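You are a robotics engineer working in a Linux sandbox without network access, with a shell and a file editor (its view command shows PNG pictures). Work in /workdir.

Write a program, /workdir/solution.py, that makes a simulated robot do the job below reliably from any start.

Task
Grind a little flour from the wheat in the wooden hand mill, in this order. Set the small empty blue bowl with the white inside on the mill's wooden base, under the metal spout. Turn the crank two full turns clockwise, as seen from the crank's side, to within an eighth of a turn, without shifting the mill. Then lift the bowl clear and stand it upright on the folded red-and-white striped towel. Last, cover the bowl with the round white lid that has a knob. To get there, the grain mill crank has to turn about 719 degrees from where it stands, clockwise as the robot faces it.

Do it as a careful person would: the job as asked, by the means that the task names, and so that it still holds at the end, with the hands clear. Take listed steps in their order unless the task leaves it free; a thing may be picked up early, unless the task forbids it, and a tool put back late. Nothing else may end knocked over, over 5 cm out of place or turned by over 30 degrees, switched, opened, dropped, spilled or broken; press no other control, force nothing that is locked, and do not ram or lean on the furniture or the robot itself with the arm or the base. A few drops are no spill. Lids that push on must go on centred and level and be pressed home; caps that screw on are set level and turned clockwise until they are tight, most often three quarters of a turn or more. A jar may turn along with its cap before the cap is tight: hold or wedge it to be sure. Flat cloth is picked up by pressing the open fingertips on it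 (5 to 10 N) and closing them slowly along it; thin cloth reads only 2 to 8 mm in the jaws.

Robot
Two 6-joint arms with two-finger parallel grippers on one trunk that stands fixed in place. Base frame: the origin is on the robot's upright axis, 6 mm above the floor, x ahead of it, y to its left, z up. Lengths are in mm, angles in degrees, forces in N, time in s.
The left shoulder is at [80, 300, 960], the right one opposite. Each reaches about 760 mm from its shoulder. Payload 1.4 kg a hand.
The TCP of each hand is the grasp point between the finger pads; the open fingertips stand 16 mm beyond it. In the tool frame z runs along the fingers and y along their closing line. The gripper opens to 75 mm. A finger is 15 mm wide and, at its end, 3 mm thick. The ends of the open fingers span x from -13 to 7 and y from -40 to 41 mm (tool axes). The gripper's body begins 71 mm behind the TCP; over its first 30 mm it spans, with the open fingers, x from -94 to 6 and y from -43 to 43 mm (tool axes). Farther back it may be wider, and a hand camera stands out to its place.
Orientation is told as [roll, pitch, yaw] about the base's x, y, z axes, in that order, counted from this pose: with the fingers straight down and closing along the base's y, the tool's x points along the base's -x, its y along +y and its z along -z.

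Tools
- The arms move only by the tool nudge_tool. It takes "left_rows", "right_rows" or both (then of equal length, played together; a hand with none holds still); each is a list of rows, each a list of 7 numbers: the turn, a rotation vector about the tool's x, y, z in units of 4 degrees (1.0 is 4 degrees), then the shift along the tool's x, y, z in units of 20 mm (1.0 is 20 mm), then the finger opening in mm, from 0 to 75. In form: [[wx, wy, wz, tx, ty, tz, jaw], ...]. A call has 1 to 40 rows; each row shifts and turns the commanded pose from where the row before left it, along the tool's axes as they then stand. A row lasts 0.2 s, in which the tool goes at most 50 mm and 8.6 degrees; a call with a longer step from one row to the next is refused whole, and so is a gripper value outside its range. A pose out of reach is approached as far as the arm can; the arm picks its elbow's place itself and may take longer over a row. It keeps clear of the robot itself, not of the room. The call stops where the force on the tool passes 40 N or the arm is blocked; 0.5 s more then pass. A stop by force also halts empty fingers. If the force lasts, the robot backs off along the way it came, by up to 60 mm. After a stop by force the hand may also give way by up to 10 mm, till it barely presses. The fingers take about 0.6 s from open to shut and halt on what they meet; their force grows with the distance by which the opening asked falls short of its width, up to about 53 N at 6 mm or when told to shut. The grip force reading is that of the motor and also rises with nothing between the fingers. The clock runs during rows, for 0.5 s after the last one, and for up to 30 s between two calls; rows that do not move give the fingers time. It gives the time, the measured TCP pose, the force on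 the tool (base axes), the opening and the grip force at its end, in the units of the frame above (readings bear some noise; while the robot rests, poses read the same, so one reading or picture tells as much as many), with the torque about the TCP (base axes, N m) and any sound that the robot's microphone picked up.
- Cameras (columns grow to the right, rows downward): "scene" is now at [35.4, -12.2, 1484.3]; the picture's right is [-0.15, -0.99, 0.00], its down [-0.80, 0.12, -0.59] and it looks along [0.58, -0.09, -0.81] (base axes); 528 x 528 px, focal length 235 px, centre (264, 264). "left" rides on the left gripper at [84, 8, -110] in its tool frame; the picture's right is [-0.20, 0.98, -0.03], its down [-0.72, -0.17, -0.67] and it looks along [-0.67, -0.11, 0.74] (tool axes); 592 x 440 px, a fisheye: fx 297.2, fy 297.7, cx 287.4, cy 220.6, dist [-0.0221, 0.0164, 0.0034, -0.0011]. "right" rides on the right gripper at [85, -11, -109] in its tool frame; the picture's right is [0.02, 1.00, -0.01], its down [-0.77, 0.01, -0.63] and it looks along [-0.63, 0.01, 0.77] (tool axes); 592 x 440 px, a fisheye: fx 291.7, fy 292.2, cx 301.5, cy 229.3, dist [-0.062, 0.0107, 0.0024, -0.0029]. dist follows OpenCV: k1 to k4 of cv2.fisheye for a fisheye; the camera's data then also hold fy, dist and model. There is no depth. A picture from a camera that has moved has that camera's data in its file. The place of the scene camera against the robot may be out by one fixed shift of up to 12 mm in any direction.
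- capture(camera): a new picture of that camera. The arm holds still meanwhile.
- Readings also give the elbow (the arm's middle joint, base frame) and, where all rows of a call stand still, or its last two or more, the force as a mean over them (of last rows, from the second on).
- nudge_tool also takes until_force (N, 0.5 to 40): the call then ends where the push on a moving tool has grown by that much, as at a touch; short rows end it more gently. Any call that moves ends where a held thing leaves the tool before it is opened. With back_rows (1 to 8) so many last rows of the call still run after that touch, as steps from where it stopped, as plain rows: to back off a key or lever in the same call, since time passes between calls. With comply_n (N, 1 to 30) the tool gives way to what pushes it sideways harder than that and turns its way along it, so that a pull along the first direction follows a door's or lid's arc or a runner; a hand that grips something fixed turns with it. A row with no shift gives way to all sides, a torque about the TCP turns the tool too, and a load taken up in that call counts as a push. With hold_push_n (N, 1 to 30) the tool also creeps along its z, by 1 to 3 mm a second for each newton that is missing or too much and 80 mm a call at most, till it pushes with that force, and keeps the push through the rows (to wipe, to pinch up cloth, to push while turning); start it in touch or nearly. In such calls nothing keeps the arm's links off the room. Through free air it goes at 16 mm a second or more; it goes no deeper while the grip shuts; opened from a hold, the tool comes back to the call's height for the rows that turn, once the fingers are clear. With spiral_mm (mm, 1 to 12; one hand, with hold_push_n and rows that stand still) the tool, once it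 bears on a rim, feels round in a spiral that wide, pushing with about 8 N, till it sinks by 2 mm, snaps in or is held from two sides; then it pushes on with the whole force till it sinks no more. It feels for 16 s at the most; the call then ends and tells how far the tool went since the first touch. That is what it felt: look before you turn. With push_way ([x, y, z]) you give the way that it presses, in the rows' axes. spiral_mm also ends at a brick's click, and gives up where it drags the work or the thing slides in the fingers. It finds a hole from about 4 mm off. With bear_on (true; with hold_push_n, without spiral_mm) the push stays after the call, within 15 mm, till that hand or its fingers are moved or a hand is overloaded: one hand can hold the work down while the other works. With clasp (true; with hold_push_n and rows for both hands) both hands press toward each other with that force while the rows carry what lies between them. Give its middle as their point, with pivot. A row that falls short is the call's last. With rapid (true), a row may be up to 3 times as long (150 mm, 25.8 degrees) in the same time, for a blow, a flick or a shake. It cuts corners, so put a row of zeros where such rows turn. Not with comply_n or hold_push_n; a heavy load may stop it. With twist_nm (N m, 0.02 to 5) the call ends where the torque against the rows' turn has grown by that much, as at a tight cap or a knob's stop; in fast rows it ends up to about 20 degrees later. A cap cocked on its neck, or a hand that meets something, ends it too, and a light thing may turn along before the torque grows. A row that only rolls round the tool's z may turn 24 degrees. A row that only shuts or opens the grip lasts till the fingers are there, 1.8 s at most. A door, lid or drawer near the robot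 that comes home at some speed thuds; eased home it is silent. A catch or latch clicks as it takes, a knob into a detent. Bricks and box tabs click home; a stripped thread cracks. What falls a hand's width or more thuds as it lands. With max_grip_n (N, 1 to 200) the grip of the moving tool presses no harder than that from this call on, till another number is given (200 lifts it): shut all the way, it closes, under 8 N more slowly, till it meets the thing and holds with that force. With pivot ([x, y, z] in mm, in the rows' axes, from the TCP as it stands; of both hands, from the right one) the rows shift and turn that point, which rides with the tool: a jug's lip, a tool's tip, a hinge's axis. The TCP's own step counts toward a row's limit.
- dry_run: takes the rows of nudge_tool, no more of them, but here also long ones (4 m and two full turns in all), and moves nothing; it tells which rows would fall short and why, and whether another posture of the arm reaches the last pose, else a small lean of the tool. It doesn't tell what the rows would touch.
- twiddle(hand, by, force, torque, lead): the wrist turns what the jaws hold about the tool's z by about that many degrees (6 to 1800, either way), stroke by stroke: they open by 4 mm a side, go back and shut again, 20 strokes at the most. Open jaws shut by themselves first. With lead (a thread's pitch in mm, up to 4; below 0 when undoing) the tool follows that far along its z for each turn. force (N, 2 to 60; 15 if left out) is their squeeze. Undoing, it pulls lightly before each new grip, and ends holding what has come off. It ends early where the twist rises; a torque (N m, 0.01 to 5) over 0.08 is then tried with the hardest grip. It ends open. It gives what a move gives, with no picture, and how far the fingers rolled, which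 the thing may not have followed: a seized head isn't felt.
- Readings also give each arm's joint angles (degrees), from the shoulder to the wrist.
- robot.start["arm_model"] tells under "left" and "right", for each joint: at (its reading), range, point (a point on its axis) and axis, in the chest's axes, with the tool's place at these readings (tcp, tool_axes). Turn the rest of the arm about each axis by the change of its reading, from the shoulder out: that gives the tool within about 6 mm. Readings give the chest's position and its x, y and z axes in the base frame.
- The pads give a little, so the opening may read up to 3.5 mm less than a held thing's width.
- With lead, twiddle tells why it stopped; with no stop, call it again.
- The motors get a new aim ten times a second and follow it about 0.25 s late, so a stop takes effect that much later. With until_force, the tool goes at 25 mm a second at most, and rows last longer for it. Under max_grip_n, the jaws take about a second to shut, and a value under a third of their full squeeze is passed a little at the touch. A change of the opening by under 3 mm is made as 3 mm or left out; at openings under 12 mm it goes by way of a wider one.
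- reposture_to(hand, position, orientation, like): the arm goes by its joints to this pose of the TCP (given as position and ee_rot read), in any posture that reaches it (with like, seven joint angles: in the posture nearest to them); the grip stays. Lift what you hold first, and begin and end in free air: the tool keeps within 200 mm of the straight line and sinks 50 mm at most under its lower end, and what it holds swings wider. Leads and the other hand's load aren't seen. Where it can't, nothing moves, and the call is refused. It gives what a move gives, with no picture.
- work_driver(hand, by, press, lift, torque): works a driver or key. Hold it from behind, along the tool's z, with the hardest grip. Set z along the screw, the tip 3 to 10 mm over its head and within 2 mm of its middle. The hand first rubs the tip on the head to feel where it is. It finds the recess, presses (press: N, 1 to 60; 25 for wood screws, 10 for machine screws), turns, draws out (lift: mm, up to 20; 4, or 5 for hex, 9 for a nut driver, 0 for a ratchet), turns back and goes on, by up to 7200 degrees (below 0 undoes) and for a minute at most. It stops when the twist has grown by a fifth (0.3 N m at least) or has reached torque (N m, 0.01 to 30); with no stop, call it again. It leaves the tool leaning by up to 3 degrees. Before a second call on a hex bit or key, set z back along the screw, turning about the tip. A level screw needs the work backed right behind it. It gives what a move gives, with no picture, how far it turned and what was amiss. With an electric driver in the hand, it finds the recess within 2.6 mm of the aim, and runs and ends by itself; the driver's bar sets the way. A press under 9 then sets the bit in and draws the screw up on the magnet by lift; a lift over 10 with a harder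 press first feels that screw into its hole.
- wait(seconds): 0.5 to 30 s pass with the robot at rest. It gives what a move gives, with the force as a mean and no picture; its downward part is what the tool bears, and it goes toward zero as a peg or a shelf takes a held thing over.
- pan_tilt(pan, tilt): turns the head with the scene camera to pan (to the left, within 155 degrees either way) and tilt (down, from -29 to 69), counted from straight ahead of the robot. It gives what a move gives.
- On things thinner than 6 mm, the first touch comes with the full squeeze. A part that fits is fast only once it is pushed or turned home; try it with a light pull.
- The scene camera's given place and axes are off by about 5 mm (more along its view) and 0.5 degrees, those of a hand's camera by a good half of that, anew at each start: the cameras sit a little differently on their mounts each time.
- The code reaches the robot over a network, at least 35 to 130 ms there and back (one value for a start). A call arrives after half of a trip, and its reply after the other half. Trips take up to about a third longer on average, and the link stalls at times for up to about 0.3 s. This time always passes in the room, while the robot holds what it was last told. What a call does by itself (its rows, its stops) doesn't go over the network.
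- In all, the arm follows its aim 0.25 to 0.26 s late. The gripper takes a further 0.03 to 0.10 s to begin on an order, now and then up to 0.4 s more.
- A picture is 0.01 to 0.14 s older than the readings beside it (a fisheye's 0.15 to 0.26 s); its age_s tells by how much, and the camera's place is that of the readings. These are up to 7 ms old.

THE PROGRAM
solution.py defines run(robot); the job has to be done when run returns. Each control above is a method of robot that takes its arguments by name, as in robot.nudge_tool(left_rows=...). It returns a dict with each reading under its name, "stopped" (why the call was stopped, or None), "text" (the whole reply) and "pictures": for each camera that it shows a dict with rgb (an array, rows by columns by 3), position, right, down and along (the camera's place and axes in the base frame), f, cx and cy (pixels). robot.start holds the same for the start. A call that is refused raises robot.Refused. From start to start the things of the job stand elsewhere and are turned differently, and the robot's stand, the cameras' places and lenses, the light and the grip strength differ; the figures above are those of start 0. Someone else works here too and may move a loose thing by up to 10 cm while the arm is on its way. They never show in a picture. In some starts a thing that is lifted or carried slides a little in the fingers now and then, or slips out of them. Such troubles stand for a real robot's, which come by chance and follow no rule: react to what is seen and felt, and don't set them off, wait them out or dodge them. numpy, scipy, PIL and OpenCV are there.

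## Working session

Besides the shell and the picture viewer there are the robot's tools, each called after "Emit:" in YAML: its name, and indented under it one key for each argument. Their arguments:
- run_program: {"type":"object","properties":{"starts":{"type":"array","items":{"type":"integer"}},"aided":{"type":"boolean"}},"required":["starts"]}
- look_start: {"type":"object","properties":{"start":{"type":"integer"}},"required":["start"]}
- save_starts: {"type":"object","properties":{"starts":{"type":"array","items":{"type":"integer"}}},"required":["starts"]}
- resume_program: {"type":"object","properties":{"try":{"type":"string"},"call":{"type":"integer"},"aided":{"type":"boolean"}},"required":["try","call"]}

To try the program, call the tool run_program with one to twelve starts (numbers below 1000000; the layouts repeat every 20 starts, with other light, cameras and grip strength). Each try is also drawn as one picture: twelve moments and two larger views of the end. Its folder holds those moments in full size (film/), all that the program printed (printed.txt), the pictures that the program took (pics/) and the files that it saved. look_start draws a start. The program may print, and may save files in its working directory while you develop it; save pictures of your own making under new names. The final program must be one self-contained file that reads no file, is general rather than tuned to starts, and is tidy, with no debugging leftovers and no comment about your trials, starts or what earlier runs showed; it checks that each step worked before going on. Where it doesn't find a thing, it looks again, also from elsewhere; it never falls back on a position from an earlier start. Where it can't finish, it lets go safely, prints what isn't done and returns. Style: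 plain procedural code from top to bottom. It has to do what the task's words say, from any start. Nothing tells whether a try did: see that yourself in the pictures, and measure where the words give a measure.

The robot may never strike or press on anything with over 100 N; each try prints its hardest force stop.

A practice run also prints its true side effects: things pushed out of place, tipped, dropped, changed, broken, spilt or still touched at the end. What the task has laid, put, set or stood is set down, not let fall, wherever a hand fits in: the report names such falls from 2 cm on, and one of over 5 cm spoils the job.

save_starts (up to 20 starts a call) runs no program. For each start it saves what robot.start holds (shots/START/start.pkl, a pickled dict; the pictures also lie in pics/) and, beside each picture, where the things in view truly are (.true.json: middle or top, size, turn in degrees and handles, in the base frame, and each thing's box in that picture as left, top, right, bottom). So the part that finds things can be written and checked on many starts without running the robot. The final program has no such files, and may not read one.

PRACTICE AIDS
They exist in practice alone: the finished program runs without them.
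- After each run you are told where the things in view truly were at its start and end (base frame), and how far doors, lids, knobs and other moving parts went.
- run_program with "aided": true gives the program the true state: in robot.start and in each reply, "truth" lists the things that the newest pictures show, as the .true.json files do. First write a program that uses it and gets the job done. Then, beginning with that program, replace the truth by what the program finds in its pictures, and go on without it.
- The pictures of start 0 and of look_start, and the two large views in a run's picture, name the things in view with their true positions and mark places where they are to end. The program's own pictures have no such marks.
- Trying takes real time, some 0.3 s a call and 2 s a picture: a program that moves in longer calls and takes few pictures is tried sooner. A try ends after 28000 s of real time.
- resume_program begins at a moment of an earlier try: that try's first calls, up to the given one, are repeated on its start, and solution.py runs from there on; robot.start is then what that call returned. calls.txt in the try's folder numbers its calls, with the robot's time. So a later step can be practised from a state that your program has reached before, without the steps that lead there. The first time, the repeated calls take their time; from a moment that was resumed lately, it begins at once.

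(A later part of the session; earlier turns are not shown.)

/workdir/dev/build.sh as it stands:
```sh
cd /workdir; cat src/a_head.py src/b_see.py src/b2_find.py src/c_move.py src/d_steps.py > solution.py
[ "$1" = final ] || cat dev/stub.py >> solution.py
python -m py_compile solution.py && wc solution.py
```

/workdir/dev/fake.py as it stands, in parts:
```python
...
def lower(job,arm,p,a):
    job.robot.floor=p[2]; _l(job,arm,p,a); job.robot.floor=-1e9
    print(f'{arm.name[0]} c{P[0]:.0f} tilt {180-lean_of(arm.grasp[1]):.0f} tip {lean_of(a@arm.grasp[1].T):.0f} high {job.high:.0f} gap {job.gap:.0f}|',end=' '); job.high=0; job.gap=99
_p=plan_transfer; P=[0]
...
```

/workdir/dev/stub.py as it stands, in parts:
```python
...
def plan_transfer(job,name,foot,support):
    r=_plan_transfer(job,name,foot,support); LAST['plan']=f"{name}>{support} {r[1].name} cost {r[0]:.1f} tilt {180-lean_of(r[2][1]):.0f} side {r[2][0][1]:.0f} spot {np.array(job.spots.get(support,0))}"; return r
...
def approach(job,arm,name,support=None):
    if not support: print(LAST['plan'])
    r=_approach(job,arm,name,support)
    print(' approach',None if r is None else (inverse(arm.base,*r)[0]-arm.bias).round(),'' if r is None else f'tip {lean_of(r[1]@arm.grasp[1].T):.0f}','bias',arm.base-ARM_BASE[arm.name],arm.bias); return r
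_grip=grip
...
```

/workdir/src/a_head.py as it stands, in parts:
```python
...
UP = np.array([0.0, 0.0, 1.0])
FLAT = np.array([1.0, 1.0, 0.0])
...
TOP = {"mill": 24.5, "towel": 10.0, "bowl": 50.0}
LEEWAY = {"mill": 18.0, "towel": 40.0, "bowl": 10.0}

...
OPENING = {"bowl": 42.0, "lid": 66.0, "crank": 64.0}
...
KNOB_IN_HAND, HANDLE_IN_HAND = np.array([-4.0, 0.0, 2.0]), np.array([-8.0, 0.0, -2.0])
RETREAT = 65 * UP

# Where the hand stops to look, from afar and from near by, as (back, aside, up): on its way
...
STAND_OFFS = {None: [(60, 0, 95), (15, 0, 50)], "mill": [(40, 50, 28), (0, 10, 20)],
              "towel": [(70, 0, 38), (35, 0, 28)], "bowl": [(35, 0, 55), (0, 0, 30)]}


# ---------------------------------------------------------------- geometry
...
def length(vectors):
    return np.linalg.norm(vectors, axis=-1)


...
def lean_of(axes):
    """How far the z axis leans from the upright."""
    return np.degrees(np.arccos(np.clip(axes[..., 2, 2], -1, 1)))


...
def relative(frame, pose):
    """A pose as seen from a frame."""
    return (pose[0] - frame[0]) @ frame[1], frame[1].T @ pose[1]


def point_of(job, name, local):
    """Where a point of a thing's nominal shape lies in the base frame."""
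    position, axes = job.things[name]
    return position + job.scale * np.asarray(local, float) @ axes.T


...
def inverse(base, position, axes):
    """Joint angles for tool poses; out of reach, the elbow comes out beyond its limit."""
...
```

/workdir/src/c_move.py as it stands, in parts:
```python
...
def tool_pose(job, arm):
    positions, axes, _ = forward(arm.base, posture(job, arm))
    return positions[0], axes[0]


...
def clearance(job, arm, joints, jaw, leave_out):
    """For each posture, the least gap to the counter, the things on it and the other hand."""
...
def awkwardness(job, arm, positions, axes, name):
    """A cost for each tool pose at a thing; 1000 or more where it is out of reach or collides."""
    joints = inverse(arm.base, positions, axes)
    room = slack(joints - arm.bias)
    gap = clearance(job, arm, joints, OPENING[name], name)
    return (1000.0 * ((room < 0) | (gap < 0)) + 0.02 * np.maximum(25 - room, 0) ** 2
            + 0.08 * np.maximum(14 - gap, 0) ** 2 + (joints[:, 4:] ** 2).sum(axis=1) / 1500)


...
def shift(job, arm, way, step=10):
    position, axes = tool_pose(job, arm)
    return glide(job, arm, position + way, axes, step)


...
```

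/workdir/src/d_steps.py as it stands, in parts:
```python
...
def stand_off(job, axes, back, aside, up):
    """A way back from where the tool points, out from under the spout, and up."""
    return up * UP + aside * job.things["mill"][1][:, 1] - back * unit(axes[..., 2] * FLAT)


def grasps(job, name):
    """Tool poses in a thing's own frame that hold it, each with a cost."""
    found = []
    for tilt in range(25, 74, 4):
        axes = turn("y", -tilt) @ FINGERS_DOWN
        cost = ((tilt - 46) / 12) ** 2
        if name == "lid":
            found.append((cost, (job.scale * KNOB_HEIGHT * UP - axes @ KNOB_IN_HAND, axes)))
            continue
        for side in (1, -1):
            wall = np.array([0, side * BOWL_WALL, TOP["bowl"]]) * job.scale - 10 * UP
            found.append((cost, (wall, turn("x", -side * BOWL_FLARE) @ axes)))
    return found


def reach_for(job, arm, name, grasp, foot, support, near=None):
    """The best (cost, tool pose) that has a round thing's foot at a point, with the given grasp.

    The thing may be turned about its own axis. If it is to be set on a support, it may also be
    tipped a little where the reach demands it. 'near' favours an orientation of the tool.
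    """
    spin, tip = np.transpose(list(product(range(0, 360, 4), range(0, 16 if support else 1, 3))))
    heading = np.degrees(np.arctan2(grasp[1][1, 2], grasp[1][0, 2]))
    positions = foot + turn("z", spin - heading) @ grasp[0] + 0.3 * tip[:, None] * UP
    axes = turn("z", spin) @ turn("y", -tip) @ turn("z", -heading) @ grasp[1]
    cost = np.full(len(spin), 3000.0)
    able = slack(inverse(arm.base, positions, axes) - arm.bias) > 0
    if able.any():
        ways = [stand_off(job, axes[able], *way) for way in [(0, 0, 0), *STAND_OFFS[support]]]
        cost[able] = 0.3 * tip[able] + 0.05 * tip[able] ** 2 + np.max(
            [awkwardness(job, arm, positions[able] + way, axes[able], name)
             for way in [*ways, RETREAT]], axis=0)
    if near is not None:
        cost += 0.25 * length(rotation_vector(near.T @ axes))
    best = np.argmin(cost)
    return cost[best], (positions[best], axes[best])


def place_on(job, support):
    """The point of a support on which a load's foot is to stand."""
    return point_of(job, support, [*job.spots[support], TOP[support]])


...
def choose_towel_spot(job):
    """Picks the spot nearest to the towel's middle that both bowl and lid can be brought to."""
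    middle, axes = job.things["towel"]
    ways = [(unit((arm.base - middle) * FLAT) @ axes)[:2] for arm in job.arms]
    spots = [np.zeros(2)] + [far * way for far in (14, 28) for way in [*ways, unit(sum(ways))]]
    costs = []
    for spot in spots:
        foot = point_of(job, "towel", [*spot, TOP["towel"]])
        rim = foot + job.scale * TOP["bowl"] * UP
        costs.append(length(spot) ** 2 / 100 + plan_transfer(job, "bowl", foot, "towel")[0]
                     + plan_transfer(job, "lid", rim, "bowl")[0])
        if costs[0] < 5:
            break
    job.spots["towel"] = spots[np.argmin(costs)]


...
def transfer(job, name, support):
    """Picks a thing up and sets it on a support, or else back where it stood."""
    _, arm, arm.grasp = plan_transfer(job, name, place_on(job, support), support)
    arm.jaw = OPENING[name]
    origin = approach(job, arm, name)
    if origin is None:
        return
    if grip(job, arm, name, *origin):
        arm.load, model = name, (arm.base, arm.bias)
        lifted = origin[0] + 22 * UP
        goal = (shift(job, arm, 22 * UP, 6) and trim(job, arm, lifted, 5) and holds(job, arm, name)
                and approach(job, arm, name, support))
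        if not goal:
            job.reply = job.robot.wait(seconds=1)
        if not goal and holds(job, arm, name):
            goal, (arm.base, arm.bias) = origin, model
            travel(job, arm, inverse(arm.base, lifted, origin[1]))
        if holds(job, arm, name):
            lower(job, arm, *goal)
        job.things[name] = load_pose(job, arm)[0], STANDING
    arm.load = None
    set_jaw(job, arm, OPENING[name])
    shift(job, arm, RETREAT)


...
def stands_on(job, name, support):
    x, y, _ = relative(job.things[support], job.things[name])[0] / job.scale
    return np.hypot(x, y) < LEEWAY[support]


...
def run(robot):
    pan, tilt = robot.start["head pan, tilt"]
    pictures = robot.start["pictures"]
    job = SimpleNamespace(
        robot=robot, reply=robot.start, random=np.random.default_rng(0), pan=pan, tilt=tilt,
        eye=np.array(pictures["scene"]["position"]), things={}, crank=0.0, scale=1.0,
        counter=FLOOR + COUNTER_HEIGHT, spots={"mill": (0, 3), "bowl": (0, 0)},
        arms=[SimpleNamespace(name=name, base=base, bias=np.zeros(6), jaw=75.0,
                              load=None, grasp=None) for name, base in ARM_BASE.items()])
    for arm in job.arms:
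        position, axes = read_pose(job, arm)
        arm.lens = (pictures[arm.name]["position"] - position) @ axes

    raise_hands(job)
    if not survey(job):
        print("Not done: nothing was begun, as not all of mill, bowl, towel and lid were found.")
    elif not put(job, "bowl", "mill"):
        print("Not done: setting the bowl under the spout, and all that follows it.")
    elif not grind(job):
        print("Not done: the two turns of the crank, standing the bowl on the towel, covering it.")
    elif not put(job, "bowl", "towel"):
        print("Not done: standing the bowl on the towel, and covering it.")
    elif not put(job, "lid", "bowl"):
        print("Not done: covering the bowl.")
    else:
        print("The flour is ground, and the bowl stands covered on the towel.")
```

```bash
cd /workdir && cat > dev/ed.py <<'EOF'
def sub(f,a,b,new):
    s=open(f).read(); i=s.index(a); j=s.index(b,i); open(f,'w').write(s[:i]+new+s[j:])
def rep(f,a,b):
    s=open(f).read(); assert a in s,a; open(f,'w').write(s.replace(a,b))
A,B,B2,C,D=[f'/workdir/src/{n}.py' for n in('a_head','b_see','b2_find','c_move','d_steps')]
EOF
python - <<'EOF'
exec(open('/workdir/dev/ed.py').read())
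rep(D,'range(0, 360, 4), range(0, 16 if support else 1, 3)','range(0, 360, 4), range(0, 25 if support else 1, 3)')
rep(D,'for far in (14, 28) for way','for far in (14, 27, 38) for way')
sub(D,'    costs = []\n    for spot','\n\n# -----','''    least = np.inf
    for spot in spots:
        foot = point_of(job, "towel", [*spot, TOP["towel"]])
        cost = (length(spot) / 12) ** 3
        if cost + 3 < least:
            cost += plan_transfer(job, "bowl", foot, "towel")[0]
            cost += plan_transfer(job, "lid", foot + job.scale * TOP["bowl"] * UP, "bowl")[0]
            if cost < least:
                least, job.spots["towel"] = cost, spot
''')
sub(D,'    x, y, _ = relative(job.things[support]','\n\ndef put','''    return length((job.things[name][0] - place_on(job, support)) * FLAT) < LEEWAY[support]
''')
rep(D,'spots={"mill": (0, 3), "bowl": (0, 0)}','spots=dict.fromkeys(TOP, (0, 0))')
rep(D,'for tilt in range(25, 74, 4):','for tilt in range(25, 74, 3):')
rep(A,'LEEWAY = {"mill": 18.0, "towel": 40.0, "bowl": 10.0}','LEEWAY = {"mill": 16.0, "towel": 22.0, "bowl": 9.5}')
rep('/workdir/dev/fake.py',"high {job.high:.0f} gap {job.gap:.0f}","gap {clearance(job,arm,inverse(arm.base,p,a),OPENING[arm.load],arm.load)[0]:.0f} elb {inverse(arm.base,p,a)[0,2]:.0f} spot {length(np.array(job.spots[\"towel\"])):.0f}")
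rep('/workdir/dev/stub.py',"f'tip {lean_of(r[1]@arm.grasp[1].T):.0f}'","f'tip {lean_of(r[1]@arm.grasp[1].T):.0f} gap {clearance(job,arm,inverse(arm.base,*r),OPENING[name],name)[0]:.0f}'")
EOF
export OMP_NUM_THREADS=1; (python dev/fake.py 3 7 11 14 > /tmp/a.txt 2>&1 ) & (python dev/fake.py 12 15 19 17 > /tmp/b.txt 2>&1); wait; cat /tmp/a.txt /tmp/b.txt | sed 's/The flour.*/OK/' | paste - -
```

```text
3 r c0 tilt 50 tip 0 gap 19 elb 63 spot 0| crank r c3 (60, 0) | r c3 tilt 62 tip 0 gap 12 elb 54 spot 14| r c20 tilt 55 tip 15 gap 23 elb 54 spot 14| OK	    calls 97 t 256 slack -1 cpu 44
7 r c0 tilt 47 tip 0 gap 13 elb 64 spot 0| crank r c3 (60, 0) | r c4 tilt 62 tip 0 gap 9 elb 53 spot 14| l c24 tilt 55 tip 15 gap 23 elb 51 spot 14| OK	    calls 97 t 251 slack -1 cpu 35
11 r c0 tilt 47 tip 0 gap 24 elb 72 spot 0| crank r c3 (60, -15) | r c1 tilt 56 tip 0 gap 22 elb 69 spot 14| r c10 tilt 55 tip 9 gap 24 elb 69 spot 14| OK	    calls 98 t 266 slack -2 cpu 12
14 r c0 tilt 50 tip 0 gap 17 elb 71 spot 0| crank r c3 (60, 0) | l c2 tilt 62 tip 0 gap 14 elb 73 spot 14| l c9 tilt 55 tip 9 gap 24 elb 65 spot 14| OK	    calls 97 t 242 slack -1 cpu 25
12 r c2 tilt 59 tip 0 gap 12 elb 64 spot 0| crank l c4 (75, 0) | l c22 tilt 68 tip 0 gap 5 elb 73 spot 14| l c14 tilt 58 tip 9 gap 24 elb 61 spot 14| OK	    calls 97 t 260 slack -1 cpu 46
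15 r c0 tilt 47 tip 0 gap 25 elb 74 spot 0| crank r c3 (60, -15) | r c1 tilt 56 tip 0 gap 23 elb 71 spot 14| r c11 tilt 55 tip 9 gap 25 elb 66 spot 14| OK	    calls 98 t 247 slack -1 cpu 16
19 r c4 tilt 62 tip 3 gap 23 elb 68 spot 0| crank r c2 (60, 0) | r c18 tilt 68 tip 3 gap 1 elb 55 spot 38| l c25 tilt 55 tip 18 gap 30 elb 64 spot 38| l c1031 tilt 73 tip 3 gap 25 elb 70 spot 38| OK	    calls 117 t 283 slack -10 cpu 41
17 l c3 tilt 56 tip 3 gap 22 elb 60 spot 0| crank l c3 (70, 0) | l c2 tilt 62 tip 0 gap 13 elb 76 spot 14| l c5 tilt 55 tip 6 gap 20 elb 61 spot 14| OK	    calls 97 t 254 slack -1 cpu 16
```

```bash
cd /workdir && python - <<'EOF'
exec(open('/workdir/dev/ed.py').read())
rep(A,'RETREAT = 65 * UP\n','')
rep(A,'"bowl": [(35, 0, 55), (0, 0, 30)]}\n','"bowl": [(35, 0, 55), (0, 0, 30)]}\nRETREAT = (30, 0, 62)\n')
rep(D,'for way in [(0, 0, 0), *STAND_OFFS[support]]]','for way in [(0, 0, 0), RETREAT, *STAND_OFFS[support]]]')
rep(D,'''axes[able], name)
             for way in [*ways, RETREAT]], axis=0)''','''axes[able], name) for way in ways], axis=0)''')
rep(D,'shift(job, arm, RETREAT)','shift(job, arm, stand_off(job, tool_pose(job, arm)[1], *RETREAT))')
rep(C,'0.02 * np.maximum(25 - room, 0) ** 2','0.025 * np.maximum(18 - room, 0) ** 2')
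EOF
export OMP_NUM_THREADS=1; (python dev/fake.py 3 7 11 14 > /tmp/a.txt 2>&1 ) & (python dev/fake.py 12 15 19 17 > /tmp/b.txt 2>&1); wait; cat /tmp/a.txt /tmp/b.txt | sed 's/The flour.*/OK/' | paste - -; sh dev/build.sh
```

```text
3 r c0 tilt 47 tip 0 gap 19 elb 51 spot 0| crank r c3 (60, 0) | r c1 tilt 56 tip 0 gap 17 elb 40 spot 14| r c13 tilt 55 tip 12 gap 22 elb 48 spot 14| OK	    calls 97 t 254 slack -1 cpu 36
7 r c0 tilt 47 tip 0 gap 14 elb 61 spot 0| crank r c3 (60, 0) | r c1 tilt 59 tip 0 gap 16 elb 42 spot 14| l c15 tilt 55 tip 12 gap 22 elb 45 spot 14| OK	    calls 97 t 251 slack -1 cpu 31
11 r c0 tilt 47 tip 0 gap 24 elb 70 spot 0| crank r c3 (60, -15) | r c0 tilt 47 tip 0 gap 21 elb 50 spot 14| r c3 tilt 55 tip 3 gap 22 elb 56 spot 14| OK	    calls 98 t 265 slack -2 cpu 14
14 r c0 tilt 47 tip 0 gap 17 elb 65 spot 0| crank r c3 (60, 0) | l c1 tilt 56 tip 0 gap 21 elb 63 spot 14| l c3 tilt 55 tip 3 gap 21 elb 51 spot 14| OK	    calls 97 t 240 slack -1 cpu 22
12 r c1 tilt 56 tip 0 gap 13 elb 51 spot 0| crank l c4 (75, 0) | l c4 tilt 65 tip 0 gap 12 elb 69 spot 14| l c7 tilt 55 tip 6 gap 22 elb 46 spot 14| OK	    calls 99 t 263 slack -1 cpu 27
15 r c0 tilt 47 tip 0 gap 25 elb 72 spot 0| crank r c3 (60, -15) | r c0 tilt 50 tip 0 gap 22 elb 55 spot 14| r c3 tilt 55 tip 3 gap 23 elb 52 spot 14| OK	    calls 98 t 246 slack -1 cpu 19
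19 r c1 tilt 59 tip 0 gap 24 elb 51 spot 0| crank r c2 (60, 0) | r c7 tilt 65 tip 3 gap 8 elb 37 spot 27| l c12 tilt 55 tip 12 gap 27 elb 51 spot 27| OK	    calls 98 t 243 slack -1 cpu 30
17 l c1 tilt 53 tip 0 gap 20 elb 45 spot 0| crank l c3 (65, -15) | l c1 tilt 53 tip 0 gap 16 elb 47 spot 0| l c3 tilt 55 tip 3 gap 18 elb 46 spot 0| OK	    calls 97 t 256 slack -1 cpu 13
 1102  6540 53214 solution.py
```

Emit:
run_program:
  starts: [22,23,24,25,26,27,28,29,30,31,33,34]
  aided: true

```text
start 22: the program ran to its end; ended at 370 s after 174 calls; force stops 0; side effects: none; picture: runs/010_start22/film.png
truly, at the start (base frame, mm): prep bowl middle [510.0, 27.0, 872.0], turned 106.0 degrees; grain mill's tray top [646.0, -53.0, 871.0], turned 176.0 degrees; grain mill crank middle [541.0, -204.0, 986.0], turned to 0.7 degrees (shut 0.0, open 360.0); folded tea towel middle [660.0, 119.0, 856.0]; cereal dispenser lid middle [585.0, 257.0, 869.0], turned 97.0 degrees; rolling pin middle [510.0, -312.0, 695.0], turned -84.0 degrees; grain mill middle [642.0, -109.0, 970.0], turned 176.0 degrees; baking tool drawer middle [611.0, 210.0, 690.0], slid to 0.0 (shut 0.0, open 374.0); juice glass middle [704.0, 297.0, 893.0], turned 119.0 degrees; cutting board middle [638.0, -243.0, 678.0], turned -85.0 degrees; rolling pin drawer middle [634.0, -439.0, 689.0], slid to 48.7 (shut 0.0, open 374.0); orange half middle [762.0, 420.0, 871.0], turned 110.0 degrees; side plate middle [750.0, 452.0, 858.0], turned 110.0 degrees; orange half middle [738.0, 484.0, 871.0], turned 110.0 degrees; walnut middle [804.0, 183.0, 867.0], turned -66.0 degrees; walnut middle [823.0, 209.0, 867.0], turned 174.0 degrees
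truly, at the end (base frame, mm): prep bowl middle [664.0, 122.0, 882.0], turned 99.0 degrees; grain mill's tray top [646.0, -53.0, 871.0], turned 176.0 degrees; grain mill crank middle [541.0, -204.0, 986.0], turned to 720.5 degrees (shut 0.0, open 360.0); folded tea towel middle [661.0, 119.0, 855.0]; cereal dispenser lid middle [661.0, 122.0, 925.0], turned 87.0 degrees; grain mill middle [642.0, -109.0, 970.0], turned 176.0 degrees; rolling pin middle [510.0, -312.0, 695.0], turned -84.0 degrees
truly, parts that move: grain mill crank turns from 0 (shut) to 360 (open) degrees: 0.7 at the start, 0.7 to 720.5 on the way, 720.5 at the end; baking tool drawer slides from 0 (shut) to 374 (open) mm: 0 at the start, 0 to 0 on the way, 0 at the end; rolling pin drawer slides from 0 (shut) to 374 (open) mm: 48.7 at the start, 48.7 to 48.7 on the way, 48.7 at the end; cookie cutter drawer slides from 0 (shut) to 374 (open) mm: 71.4 at the start, 71.4 to 71.4 on the way, 71.4 at the end
The flour is ground, and the bowl stands covered on the towel. 174 calls 92 s cpu

start 23: the program ran to its end; ended at 446 s after 203 calls; force stops 0; side effects: none; picture: runs/010_start23/film.png
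truly, at the start (base frame, mm): prep bowl middle [587.0, -130.0, 881.0], turned 104.0 degrees; grain mill's tray top [692.0, -227.0, 880.0], turned -165.0 degrees; grain mill crank middle [643.0, -406.0, 997.0], turned to 0.6 degrees (shut 0.0, open 360.0); folded tea towel middle [735.0, -56.0, 864.0]; cereal dispenser lid middle [581.0, 1.0, 878.0], turned 93.0 degrees; spatula middle [599.0, 348.0, 683.0], turned 6.0 degrees; spatula middle [605.0, 287.0, 683.0], turned 6.0 degrees; pastry brush middle [599.0, 230.0, 684.0], turned 5.0 degrees; whisk middle [633.0, 176.0, 703.0], turned 5.0 degrees; grain mill middle [707.0, -281.0, 980.0], turned -165.0 degrees; baking tool drawer middle [639.0, 178.0, 697.0], slid to 35.4 (shut 0.0, open 379.0); orange half middle [756.0, 330.0, 881.0], turned 148.0 degrees; wooden spoon middle [642.0, 118.0, 683.0], turned 6.0 degrees; side plate middle [786.0, 310.0, 866.0], turned 147.0 degrees; juice glass middle [770.0, 155.0, 903.0], turned 122.0 degrees; orange half middle [814.0, 292.0, 880.0], turned 147.0 degrees
truly, at the end (base frame, mm): prep bowl middle [727.0, -57.0, 890.0], turned 111.0 degrees; grain mill's tray top [692.0, -227.0, 880.0], turned -165.0 degrees; grain mill crank middle [643.0, -406.0, 1004.0], turned to 712.2 degrees (shut 0.0, open 360.0); folded tea towel middle [735.0, -56.0, 864.0]; cereal dispenser lid middle [728.0, -56.0, 935.0], turned 84.0 degrees
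truly, parts that move: grain mill crank turns from 0 (shut) to 360 (open) degrees: 0.6 at the start, 0.6 to 712.2 on the way, 712.2 at the end; baking tool drawer slides from 0 (shut) to 379 (open) mm: 35.4 at the start, 35.4 to 35.4 on the way, 35.4 at the end; rolling pin drawer slides from 0 (shut) to 379 (open) mm: 0 at the start, 0 to 0 on the way, 0 at the end; thermometer button slides from 0 (shut) to 3 (open) mm: -0 at the start, -0 to -0 on the way, -0 at the end
The flour is ground, and the bowl stands covered on the towel. 203 calls 107 s cpu

start 24: the program ran to its end; ended at 404 s after 185 calls; force stops 0; side effects: none; picture: runs/010_start24/film.png
truly, at the start (base frame, mm): prep bowl middle [533.0, 205.0, 874.0], turned 93.0 degrees; grain mill's tray top [631.0, 97.0, 873.0], turned -167.0 degrees; grain mill crank middle [576.0, -80.0, 990.0], turned to 0.7 degrees (shut 0.0, open 360.0); folded tea towel middle [685.0, 268.0, 858.0]; cereal dispenser lid middle [526.0, 431.0, 871.0], turned 66.0 degrees; juice glass middle [699.0, 442.0, 893.0], turned 128.0 degrees; rolling pin drawer middle [662.0, -167.0, 689.0], slid to 0.0 (shut 0.0, open 378.0); baking tool drawer middle [635.0, 486.0, 690.0], slid to 0.0 (shut 0.0, open 378.0); grain mill middle [644.0, 43.0, 973.0], turned -167.0 degrees; walnut middle [824.0, 358.0, 869.0], turned -118.0 degrees; walnut middle [842.0, 331.0, 869.0], turned 2.0 degrees; nut bowl middle [841.0, 349.0, 870.0], turned 152.0 degrees
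truly, at the end (base frame, mm): prep bowl middle [686.0, 274.0, 884.0], turned 102.0 degrees; grain mill's tray top [631.0, 97.0, 873.0], turned -167.0 degrees; grain mill crank middle [576.0, -80.0, 994.0], turned to 715.3 degrees (shut 0.0, open 360.0); folded tea towel middle [686.0, 268.0, 857.0]; cereal dispenser lid middle [682.0, 272.0, 928.0], turned 47.0 degrees
truly, parts that move: grain mill crank turns from 0 (shut) to 360 (open) degrees: 0.7 at the start, 0.7 to 715.3 on the way, 715.3 at the end; rolling pin drawer slides from 0 (shut) to 378 (open) mm: 0 at the start, 0 to 0 on the way, 0 at the end; baking tool drawer slides from 0 (shut) to 378 (open) mm: 0 at the start, 0 to 0 on the way, 0 at the end; thermometer button slides from 0 (shut) to 3 (open) mm: -0 at the start, -0 to -0 on the way, -0 at the end; cookie cutter drawer slides from 0 (shut) to 378 (open) mm: 0 at the start, 0 to 0 on the way, 0 at the end
The flour is ground, and the bowl stands covered on the towel. 185 calls 95 s cpu

start 25: the program ran to its end; ended at 352 s after 173 calls; force stops 0; side effects: none; picture: runs/010_start25/film.png
truly, at the start (base frame, mm): prep bowl middle [431.0, 240.0, 984.0], turned -1.0 degrees; grain mill's tray top [559.0, 66.0, 983.0], turned -164.0 degrees; grain mill crank middle [504.0, -137.0, 1114.0], turned to 0.6 degrees (shut 0.0, open 360.0); folded tea towel middle [615.0, 251.0, 965.0]; cereal dispenser lid middle [513.0, 453.0, 980.0], turned 47.0 degrees; rolling pin drawer middle [626.0, -229.0, 774.0], slid to 0.0 (shut 0.0, open 428.0); whisk middle [503.0, 501.0, 782.0], turned 5.0 degrees; baking tool drawer middle [510.0, 503.0, 776.0], slid to 45.6 (shut 0.0, open 428.0); pastry brush middle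 [466.0, 562.0, 761.0], turned 5.0 degrees; wooden spoon middle [513.0, 436.0, 760.0], turned 6.0 degrees; spatula middle [473.0, 626.0, 761.0], turned 6.0 degrees; grain mill middle [577.0, 5.0, 1095.0], turned -164.0 degrees; spatula middle [466.0, 696.0, 761.0], turned 6.0 degrees
truly, at the end (base frame, mm): prep bowl middle [618.0, 254.0, 994.0], turned -2.0 degrees; grain mill's tray top [559.0, 66.0, 983.0], turned -164.0 degrees; grain mill crank middle [504.0, -136.0, 1121.0], turned to 713.2 degrees (shut 0.0, open 360.0); folded tea towel middle [615.0, 251.0, 964.0]; cereal dispenser lid middle [615.0, 253.0, 1045.0], turned 23.0 degrees; whisk middle [503.0, 501.0, 782.0], turned 5.0 degrees; wooden spoon middle [513.0, 436.0, 760.0], turned 6.0 degrees; baking tool drawer middle [510.0, 503.0, 776.0], slid to 45.6 (shut 0.0, open 428.0)
truly, parts that move: grain mill crank turns from 0 (shut) to 360 (open) degrees: 0.6 at the start, 0.6 to 713.2 on the way, 713.2 at the end; rolling pin drawer slides from 0 (shut) to 428 (open) mm: 0 at the start, 0 to 0 on the way, 0 at the end; baking tool drawer slides from 0 (shut) to 428 (open) mm: 45.6 at the start, 45.6 to 45.6 on the way, 45.6 at the end
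The flour is ground, and the bowl stands covered on the towel. 173 calls 88 s cpu

start 26: the program ran to its end; ended at 413 s after 193 calls; force stops 0; side effects: none; picture: runs/010_start26/film.png
truly, at the start (base frame, mm): prep bowl middle [553.0, 207.0, 897.0], turned 82.0 degrees; grain mill's tray top [672.0, 95.0, 896.0], turned 171.0 degrees; grain mill crank middle [548.0, -51.0, 1016.0], turned to 0.6 degrees (shut 0.0, open 360.0); folded tea towel middle [721.0, 250.0, 880.0]; cereal dispenser lid middle [554.0, 368.0, 893.0], turned 71.0 degrees; rolling pin drawer middle [638.0, -299.0, 706.0], slid to 0.0 (shut 0.0, open 390.0); whisk middle [648.0, 375.0, 713.0], turned -5.0 degrees; wooden spoon middle [646.0, 315.0, 693.0], turned -4.0 degrees; baking tool drawer middle [654.0, 375.0, 707.0], slid to 42.1 (shut 0.0, open 390.0); pastry brush middle [625.0, 436.0, 695.0], turned -6.0 degrees; probe thermometer middle [740.0, -433.0, 881.0], turned 68.0 degrees; thermometer button middle [709.0, -509.0, 890.0], slid to -0.0 (shut 0.0, open 3.0); spatula middle [641.0, 492.0, 694.0], turned -4.0 degrees; grain mill middle [662.0, 38.0, 999.0], turned 171.0 degrees; juice glass middle [775.0, 450.0, 917.0], turned 58.0 degrees; spatula middle [647.0, 555.0, 694.0], turned -5.0 degrees
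truly, at the end (base frame, mm): prep bowl middle [715.0, 244.0, 906.0], turned 106.0 degrees; grain mill's tray top [672.0, 95.0, 896.0], turned 171.0 degrees; grain mill crank middle [548.0, -50.0, 1026.0], turned to 708.8 degrees (shut 0.0, open 360.0); folded tea towel middle [722.0, 250.0, 879.0]; cereal dispenser lid middle [716.0, 242.0, 952.0], turned 61.0 degrees
truly, parts that move: grain mill crank turns from 0 (shut) to 360 (open) degrees: 0.6 at the start, 0.6 to 708.8 on the way, 708.8 at the end; rolling pin drawer slides from 0 (shut) to 390 (open) mm: 0 at the start, 0 to 0 on the way, 0 at the end; baking tool drawer slides from 0 (shut) to 390 (open) mm: 42.1 at the start, 42.1 to 42.1 on the way, 42.1 at the end; thermometer button slides from 0 (shut) to 3 (open) mm: -0 at the start, -0 to -0 on the way, -0 at the end
The flour is ground, and the bowl stands covered on the towel. 193 calls 97 s cpu

start 27: the program ran to its end; ended at 445 s after 221 calls; force stops 0; side effects: none; picture: runs/010_start27/film.png
truly, at the start (base frame, mm): prep bowl middle [564.0, -61.0, 875.0], turned 78.0 degrees; grain mill's tray top [664.0, -181.0, 874.0], turned 160.0 degrees; grain mill crank middle [519.0, -297.0, 990.0], turned to 0.7 degrees (shut 0.0, open 360.0); folded tea towel middle [714.0, -10.0, 859.0]; cereal dispenser lid middle [586.0, 164.0, 872.0], turned -112.0 degrees; grain mill middle [644.0, -234.0, 974.0], turned 160.0 degrees; spatula middle [654.0, 298.0, 678.0], turned -4.0 degrees; spatula middle [650.0, 237.0, 678.0], turned -4.0 degrees; pastry brush middle [634.0, 183.0, 680.0], turned -5.0 degrees; whisk middle [657.0, 123.0, 698.0], turned -5.0 degrees; baking tool drawer middle [662.0, 124.0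, 692.0], slid to 27.7 (shut 0.0, open 377.0); juice glass middle [770.0, 166.0, 892.0], turned 79.0 degrees; wooden spoon middle [655.0, 66.0, 678.0], turned -4.0 degrees; rolling pin drawer middle [636.0, -527.0, 690.0], slid to 0.0 (shut 0.0, open 377.0)
truly, at the end (base frame, mm): prep bowl middle [703.0, -3.0, 884.0], turned 96.0 degrees; grain mill's tray top [664.0, -181.0, 874.0], turned 160.0 degrees; grain mill crank middle [520.0, -297.0, 983.0], turned to 729.0 degrees (shut 0.0, open 360.0); folded tea towel middle [714.0, -10.0, 858.0]; cereal dispenser lid middle [701.0, -6.0, 929.0], turned -124.0 degrees; grain mill middle [644.0, -234.0, 974.0], turned 160.0 degrees
truly, parts that move: grain mill crank turns from 0 (shut) to 360 (open) degrees: 0.7 at the start, 0.7 to 729 on the way, 729 at the end; baking tool drawer slides from 0 (shut) to 377 (open) mm: 27.7 at the start, 27.7 to 27.7 on the way, 27.7 at the end; rolling pin drawer slides from 0 (shut) to 377 (open) mm: 0 at the start, 0 to 0 on the way, 0 at the end
The flour is ground, and the bowl stands covered on the towel. 221 calls 114 s cpu

start 28: the program ran to its end; ended at 370 s after 172 calls; force stops 0; side effects: none; picture: runs/010_start28/film.png
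truly, at the start (base frame, mm): prep bowl middle [486.0, 154.0, 910.0], turned 89.0 degrees; grain mill's tray top [585.0, 44.0, 909.0], turned -158.0 degrees; grain mill crank middle [555.0, -147.0, 1030.0], turned to 0.6 degrees (shut 0.0, open 360.0); folded tea towel middle [636.0, 217.0, 893.0]; cereal dispenser lid middle [496.0, 392.0, 907.0], turned 86.0 degrees; rolling pin middle [450.0, -188.0, 724.0], turned -86.0 degrees; rolling pin drawer middle [574.0, -327.0, 718.0], slid to 67.4 (shut 0.0, open 393.0); cutting board middle [588.0, -122.0, 707.0], turned -87.0 degrees; baking tool drawer middle [596.0, 355.0, 719.0], slid to 0.0 (shut 0.0, open 393.0); grain mill middle [607.0, -10.0, 1013.0], turned -158.0 degrees; juice glass middle [686.0, 447.0, 932.0], turned 121.0 degrees
truly, at the end (base frame, mm): prep bowl middle [637.0, 219.0, 920.0], turned 100.0 degrees; grain mill's tray top [585.0, 44.0, 909.0], turned -158.0 degrees; grain mill crank middle [554.0, -146.0, 1042.0], turned to 707.3 degrees (shut 0.0, open 360.0); folded tea towel middle [637.0, 217.0, 892.0]; cereal dispenser lid middle [640.0, 219.0, 966.0], turned 74.0 degrees; rolling pin middle [450.0, -188.0, 724.0], turned -86.0 degrees
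truly, parts that move: grain mill crank turns from 0 (shut) to 360 (open) degrees: 0.6 at the start, 0.6 to 707.3 on the way, 707.3 at the end; rolling pin drawer slides from 0 (shut) to 393 (open) mm: 67.4 at the start, 67.4 to 67.4 on the way, 67.4 at the end; baking tool drawer slides from 0 (shut) to 393 (open) mm: 0 at the start, 0 to 0 on the way, 0 at the end; cookie cutter drawer slides from 0 (shut) to 393 (open) mm: 0 at the start, 0 to 0 on the way, 0 at the end
The flour is ground, and the bowl stands covered on the towel. 172 calls 89 s cpu

start 29: the program ran to its end; ended at 410 s after 183 calls; force stops 0; side effects: none; picture: runs/010_start29/film.png
truly, at the start (base frame, mm): prep bowl middle [421.0, -278.0, 994.0], turned 71.0 degrees; grain mill's tray top [528.0, -402.0, 993.0], turned -176.0 degrees; grain mill crank middle [433.0, -589.0, 1124.0], turned to 0.6 degrees (shut 0.0, open 360.0); folded tea towel middle [601.0, -216.0, 975.0]; cereal dispenser lid middle [444.0, 1.0, 990.0], turned -40.0 degrees; grain mill middle [532.0, -465.0, 1106.0], turned -176.0 degrees; orange half middle [720.0, 215.0, 995.0], turned 114.0 degrees
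truly, at the end (base frame, mm): prep bowl middle [598.0, -211.0, 1005.0], turned 91.0 degrees; grain mill's tray top [528.0, -400.0, 993.0], turned -178.0 degrees; grain mill crank middle [428.0, -582.0, 1139.0], turned to 704.1 degrees (shut 0.0, open 360.0); folded tea towel middle [602.0, -216.0, 975.0]; cereal dispenser lid middle [597.0, -214.0, 1055.0], turned -72.0 degrees; grain mill middle [530.0, -463.0, 1106.0], turned -178.0 degrees
truly, parts that move: grain mill crank turns from 0 (shut) to 360 (open) degrees: 0.6 at the start, -0.1 to 704.1 on the way, 704.1 at the end; baking tool drawer slides from 0 (shut) to 427 (open) mm: 0 at the start, 0 to 0 on the way, 0 at the end; rolling pin drawer slides from 0 (shut) to 427 (open) mm: 0 at the start, 0 to 0 on the way, 0 at the end; thermometer button slides from 0 (shut) to 3 (open) mm: -0 at the start, -0 to -0 on the way, -0 at the end
The flour is ground, and the bowl stands covered on the towel. 183 calls 107 s cpu

start 30: the program ran to its end; ended at 366 s after 175 calls; force stops 0; side effects: none; picture: runs/010_start30/film.png
truly, at the start (base frame, mm): prep bowl middle [447.0, 333.0, 876.0], turned -167.0 degrees; grain mill's tray top [539.0, 146.0, 875.0], turned 179.0 degrees; grain mill crank middle [443.0, -12.0, 991.0], turned to 0.6 degrees (shut 0.0, open 360.0); folded tea towel middle [628.0, 309.0, 860.0]; cereal dispenser lid middle [511.0, 512.0, 873.0], turned -109.0 degrees; rolling pin drawer middle [480.0, -213.0, 692.0], slid to 51.5 (shut 0.0, open 376.0); probe thermometer middle [631.0, -352.0, 861.0], turned 127.0 degrees; rolling pin middle [376.0, -62.0, 698.0], turned -95.0 degrees; cutting board middle [524.0, -21.0, 681.0], turned -96.0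 degrees; wooden spoon middle [776.0, -343.0, 859.0], turned 92.0 degrees; grain mill middle [539.0, 90.0, 974.0], turned 179.0 degrees
truly, at the end (base frame, mm): prep bowl middle [638.0, 300.0, 885.0], turned 173.0 degrees; grain mill's tray top [539.0, 146.0, 875.0], turned 179.0 degrees; grain mill crank middle [443.0, -11.0, 991.0], turned to 720.4 degrees (shut 0.0, open 360.0); folded tea towel middle [628.0, 308.0, 859.0]; cereal dispenser lid middle [646.0, 296.0, 929.0], turned -136.0 degrees
truly, parts that move: grain mill crank turns from 0 (shut) to 360 (open) degrees: 0.6 at the start, 0.6 to 720.4 on the way, 720.4 at the end; rolling pin drawer slides from 0 (shut) to 376 (open) mm: 51.5 at the start, 51.5 to 51.5 on the way, 51.5 at the end; baking tool drawer slides from 0 (shut) to 376 (open) mm: 0 at the start, 0 to 0 on the way, 0 at the end; cookie cutter drawer slides from 0 (shut) to 376 (open) mm: 39 at the start, 39 to 39 on the way, 39 at the end
The flour is ground, and the bowl stands covered on the towel. 175 calls 87 s cpu

start 31: the program ran to its end; ended at 386 s after 170 calls; force stops 0; side effects: none; picture: runs/010_start31/film.png
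truly, at the start (base frame, mm): prep bowl middle [463.0, -481.0, 984.0], turned 59.0 degrees; grain mill's tray top [485.0, -648.0, 983.0], turned 142.0 degrees; grain mill crank middle [291.0, -723.0, 1113.0], turned to 0.6 degrees (shut 0.0, open 360.0); folded tea towel middle [629.0, -548.0, 966.0]; cereal dispenser lid middle [681.0, -308.0, 980.0], turned -100.0 degrees; cutting board middle [327.0, -777.0, 765.0], turned -131.0 degrees; grain mill middle [446.0, -698.0, 1094.0], turned 142.0 degrees; rolling pin drawer middle [165.0, -927.0, 777.0], slid to 80.1 (shut 0.0, open 422.0)
truly, at the end (base frame, mm): prep bowl middle [630.0, -546.0, 995.0], turned 74.0 degrees; grain mill's tray top [485.0, -648.0, 983.0], turned 142.0 degrees; grain mill crank middle [292.0, -722.0, 1123.0], turned to 710.0 degrees (shut 0.0, open 360.0); folded tea towel middle [630.0, -548.0, 965.0]; cereal dispenser lid middle [629.0, -545.0, 1044.0], turned -126.0 degrees
truly, parts that move: grain mill crank turns from 0 (shut) to 360 (open) degrees: 0.6 at the start, -0.6 to 710 on the way, 710 at the end; rolling pin drawer slides from 0 (shut) to 422 (open) mm: 80.1 at the start, 80.1 to 80.1 on the way, 80.1 at the end; baking tool drawer slides from 0 (shut) to 422 (open) mm: 0 at the start, 0 to 0 on the way, 0 at the end
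The flour is ground, and the bowl stands covered on the towel. 170 calls 94 s cpu

start 33: the program ran to its end; ended at 395 s after 173 calls; force stops 0; side effects: none; picture: runs/010_start33/film.png
truly, at the start (base frame, mm): prep bowl middle [540.0, -144.0, 884.0], turned 0.0 degrees; grain mill's tray top [665.0, -313.0, 883.0], turned 176.0 degrees; grain mill crank middle [558.0, -467.0, 1000.0], turned to 0.6 degrees (shut 0.0, open 360.0); folded tea towel middle [706.0, -154.0, 867.0]; cereal dispenser lid middle [575.0, 53.0, 880.0], turned -23.0 degrees; grain mill middle [661.0, -369.0, 984.0], turned 176.0 degrees; orange half middle [814.0, 217.0, 880.0], turned 116.0 degrees; baking tool drawer middle [683.0, -23.0, 698.0], slid to 0.0 (shut 0.0, open 382.0); side plate middle [829.0, 187.0, 869.0], turned 116.0 degrees
truly, at the end (base frame, mm): prep bowl middle [699.0, -151.0, 893.0], turned 24.0 degrees; grain mill's tray top [665.0, -313.0, 883.0], turned 176.0 degrees; grain mill crank middle [558.0, -467.0, 1005.0], turned to 714.5 degrees (shut 0.0, open 360.0); folded tea towel middle [707.0, -154.0, 867.0]; cereal dispenser lid middle [701.0, -152.0, 938.0], turned -46.0 degrees
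truly, parts that move: grain mill crank turns from 0 (shut) to 360 (open) degrees: 0.6 at the start, 0.6 to 714.5 on the way, 714.5 at the end; baking tool drawer slides from 0 (shut) to 382 (open) mm: 0 at the start, 0 to 0 on the way, 0 at the end; cookie cutter drawer slides from 0 (shut) to 382 (open) mm: 50.3 at the start, 50.3 to 50.3 on the way, 50.3 at the end; rolling pin drawer slides from 0 (shut) to 382 (open) mm: 0 at the start, 0 to 0 on the way, 0 at the end; thermometer button slides from 0 (shut) to 3 (open) mm: -0 at the start, -0 to -0 on the way, -0 at the end
The flour is ground, and the bowl stands covered on the towel. 173 calls 93 s cpu

start 34: the program ran to its end; ended at 424 s after 205 calls; force stops 0; side effects: none; picture: runs/010_start34/film.png
truly, at the start (base frame, mm): prep bowl middle [485.0, 60.0, 972.0], turned 77.0 degrees; grain mill's tray top [582.0, -71.0, 972.0], turned 177.0 degrees; grain mill crank middle [467.0, -242.0, 1101.0], turned to 0.6 degrees (shut 0.0, open 360.0); folded tea towel middle [667.0, 108.0, 954.0]; cereal dispenser lid middle [545.0, 345.0, 969.0], turned 17.0 degrees; whisk middle [571.0, 363.0, 772.0], turned -4.0 degrees; wooden spoon middle [570.0, 299.0, 752.0], turned -4.0 degrees; baking tool drawer middle [578.0, 364.0, 768.0], slid to 57.8 (shut 0.0, open 420.0); rolling pin drawer middle [515.0, -360.0, 767.0], slid to 66.3 (shut 0.0, open 420.0); pastry brush middle [545.0, 429.0, 754.0], turned -5.0 degrees; rolling pin middle [396.0, -193.0, 772.0], turned -94.0 degrees; grain mill middle [579.0, -134.0, 1082.0], turned 177.0 degrees; juice glass middle [734.0, 283.0, 992.0], turned 118.0 degrees; spatula middle [562.0, 490.0, 753.0], turned -4.0 degrees
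truly, at the end (base frame, mm): prep bowl middle [656.0, 117.0, 983.0], turned 80.0 degrees; grain mill's tray top [582.0, -71.0, 972.0], turned 177.0 degrees; grain mill crank middle [467.0, -241.0, 1113.0], turned to 707.6 degrees (shut 0.0, open 360.0); folded tea towel middle [667.0, 107.0, 954.0]; cereal dispenser lid middle [659.0, 118.0, 1033.0], turned -3.0 degrees; rolling pin middle [396.0, -193.0, 772.0], turned -94.0 degrees; grain mill middle [579.0, -134.0, 1082.0], turned 177.0 degrees; rolling pin drawer middle [515.0, -360.0, 767.0], slid to 66.3 (shut 0.0, open 420.0); whisk middle [571.0, 363.0, 772.0], turned -4.0 degrees
truly, parts that move: grain mill crank turns from 0 (shut) to 360 (open) degrees: 0.6 at the start, 0.6 to 707.6 on the way, 707.6 at the end; baking tool drawer slides from 0 (shut) to 420 (open) mm: 57.8 at the start, 57.8 to 57.8 on the way, 57.8 at the end; rolling pin drawer slides from 0 (shut) to 420 (open) mm: 66.3 at the start, 66.3 to 66.3 on the way, 66.3 at the end
The flour is ground, and the bowl stands covered on the towel. 205 calls 104 s cpu
```

```bash
cd /workdir; for s in 22 23 24 25 26 27 28 29 30 31 33 34; do echo "== $s"; grep -E "False|stopped|SOUND|None$|approach None|^(bowl|lid)>|^crank" runs/010_start$s/trace.txt | sed 's/  */ /g; s/ bias .*//; s/ spot.*//' | cut -c1-200; done; grep -E "crank|stroke" runs/010_start29/trace.txt | grep -v scene | sed 's/  */ /g' | cut -c1-200
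```

```text
== 22
bowl>mill right cost 0.3 tilt 50 side 50
crank right 2.5 (60, 0)
bowl>towel left cost 1.2 tilt 56 side 50
lid>bowl left cost 0.3 tilt 52 side 0
== 23
bowl>mill right cost 0.3 tilt 47 side 50
The right arm stopped: stopped in row 4 (right hand): the held thing left the tool; the commanded pose is now the measured one
 approach None
bowl>mill right cost 0.3 tilt 47 side 50
crank right 2.6 (60, 0)
bowl>towel right cost 1.4 tilt 59 side 50
lid>bowl right cost 15.1 tilt 55 side 0
== 24
bowl>mill left cost 0.3 tilt 47 side 50
crank right 2.1 (60, 0)
[16@109] scene False s 0.937 crank 713/715.2 0.8 bowl 0.77 [-4. -6. 1.] lid 1.47 [-4. -7. 2.] towel 1.24 [-5. -8. 2.] mill 0.93 [-3. -5. 2.] 19 5.3s
bowl>towel left cost 0.2 tilt 47 side 50
lid>bowl left cost 0.0 tilt 46 side 0
== 25
bowl>mill left cost 0.3 tilt 47 side 56
crank right 2.2 (60, 0)
bowl>towel left cost 0.2 tilt 47 side 56
lid>bowl left cost 0.1 tilt 49 side 0
== 26
bowl>mill left cost 0.4 tilt 50 side 51
crank left 2.5 (60, 0)
bowl>towel left cost 0.4 tilt 50 side 51
 @118 grip False 42.4 [ -2.4 0.1 -13.7] [ 0.2 1.7 -0.1]
bowl>towel left cost 0.4 tilt 50 side 51
lid>bowl left cost 5.5 tilt 55 side 0
== 27
bowl>mill right cost 0.3 tilt 47 side 50
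crank right 2.9 (60, 0)
bowl>towel right cost 1.5 tilt 59 side 50
lid>bowl right cost 18.1 tilt 55 side 0
lid>bowl right cost 3.3 tilt 67 side 0
== 28
bowl>mill left cost 0.2 tilt 47 side 52
crank right 1.9 (60, 0)
bowl>towel left cost 0.2 tilt 47 side 52
lid>bowl left cost 0.0 tilt 46 side 0
== 29
bowl>mill right cost 0.3 tilt 47 side 56
crank right 5.4 (65, -30)
bowl>towel right cost 0.2 tilt 47 side 56
lid>bowl right cost 0.1 tilt 49 side 0
The right arm stopped: stopped in row 6 (right hand): the held thing left the tool; the commanded pose is now the measured one
 approach None
lid>bowl right cost 0.1 tilt 49 side 0
== 30
bowl>mill left cost 0.3 tilt 47 side 49
crank left 3.9 (60, -15)
bowl>towel left cost 0.2 tilt 47 side 49
lid>bowl left cost 0.0 tilt 46 side 0
== 31
bowl>mill right cost 0.2 tilt 47 side 56
crank right 2.7 (60, -15)
bowl>towel right cost 0.3 tilt 50 side 56
lid>bowl right cost 2.2 tilt 55 side 0
== 33
bowl>mill right cost 0.2 tilt 47 side 50
crank right 2.1 (60, 0)
bowl>towel right cost 0.3 tilt 50 side 50
lid>bowl right cost 2.6 tilt 52 side 0
== 34
bowl>mill right cost 0.2 tilt 47 side 55
crank right 2.7 (60, 0)
bowl>towel left cost 1.3 tilt 59 side 55
lid>bowl left cost 4.2 tilt 55 side 0
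 [25@160] look left bowl False lid 0.82, all 0.88, bowl 0.35, bowl 0.35, bowl 0.36 d [0. 0. 0.] r [0. 0. 0.] | rel err [-1.7 0.9 -0.2] lean 3/3 2.5s
 approach None
lid>bowl left cost 3.3 tilt 55 side 0
crank right 5.4 (65, -30)
 [6@38] look right crank True all 0.70, crank 0.62 d [ 1.2 -2.7 -2.5] r [ 0.4 0.2 -0.9] crank -1>-0/0.6 1.8s
 [7@41] look right crank True all 0.71, crank 0.61 d [-1. -3. -1.1] r [ 0.1 -0. -0.2] crank -0>-0/0.6 1.8s
 [8@44] look right crank True all 0.72, crank 0.51, crank 0.51, crank 0.53 d [ 3. -0.9 -0.2] r [ 0.1 -0.2 0.3] crank -0>-0/0.6 2.3s
 stroke True 89 felt 82 w 26.9 26.9 F [2.3, 0.2, 0.3] mill [ 527.6 -401.7]
 [9@52] look right crank True all 0.55, all 0.53, all 0.53, crank 0.51, crank 0.51, crank 0.53 d [ 0.9 -0.9 -3.8] r [-0.1 -0.5 -0.1] crank 82>87/86.2 5.2s
 stroke True 179 felt 174 w 27.0 27.2 F [0.6, 3.7, -6.9] mill [ 527.6 -401.7]
 [10@60] look right crank True all 0.71, crank 0.64 d [-1.8 0.3 0.1] r [-0.5 -0.3 0.3] crank 174>175/176.2 1.6s
 stroke True 269 felt 270 w 27.0 27.0 F [2.8, -3.2, 0.3] mill [ 527.6 -401.7]
 [11@67] look right crank True all 0.75, crank 0.37, crank 0.37, crank 0.37 d [-2.8 2.3 2.6] r [ 0.8 0.6 -0.2] crank 270>270/260.8 2.2s
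 stroke True 359 felt 359 w 26.4 26.4 F [-2.9, 7.9, -0.7] mill [ 527.6 -401.7]
 [12@75] look right crank True all 0.42, all 0.37, all 0.37, crank 0.14, crank 0.50, crank 0.50 d [ 2.2 -1.8 0.6] r [ 0.3 0.2 -0.1] crank 359>346/346.3 4.7s
 stroke True 449 felt 447 w 27.0 27.5 F [2.8, 0.9, -2.9] mill [ 527.6 -401.7]
 [13@83] look right crank True all 0.59, crank 0.56 d [ 5.1 -4.9 -3.1] r [-0.4 -0.5 1.2] crank 447>450/448.8 1.9s
 stroke True 539 felt 528 w 26.9 26.9 F [-3.4, 6.7, -5.1] mill [ 527.8 -399.6]
 [14@90] look right crank True all 0.65, crank 0.65 d [-2.7 -1.4 0.3] r [-0.5 -0.2 0.6] crank 528>530/531.3 1.8s
 stroke True 629 felt 631 w 27.0 27.0 F [-2.9, 6.2, -6.8] mill [ 527.8 -399.6]
 [15@97] look right crank True all 0.74, crank 0.41, crank 0.41, crank 0.42 d [-1. 2.8 2.2] r [ 0.6 0.8 -0.3] crank 631>623/622.9 2.2s
 stroke True 719 felt 706 w 27.0 27.2 F [-0.2, 3.9, 0.1] mill [ 527.8 -399.6]
```

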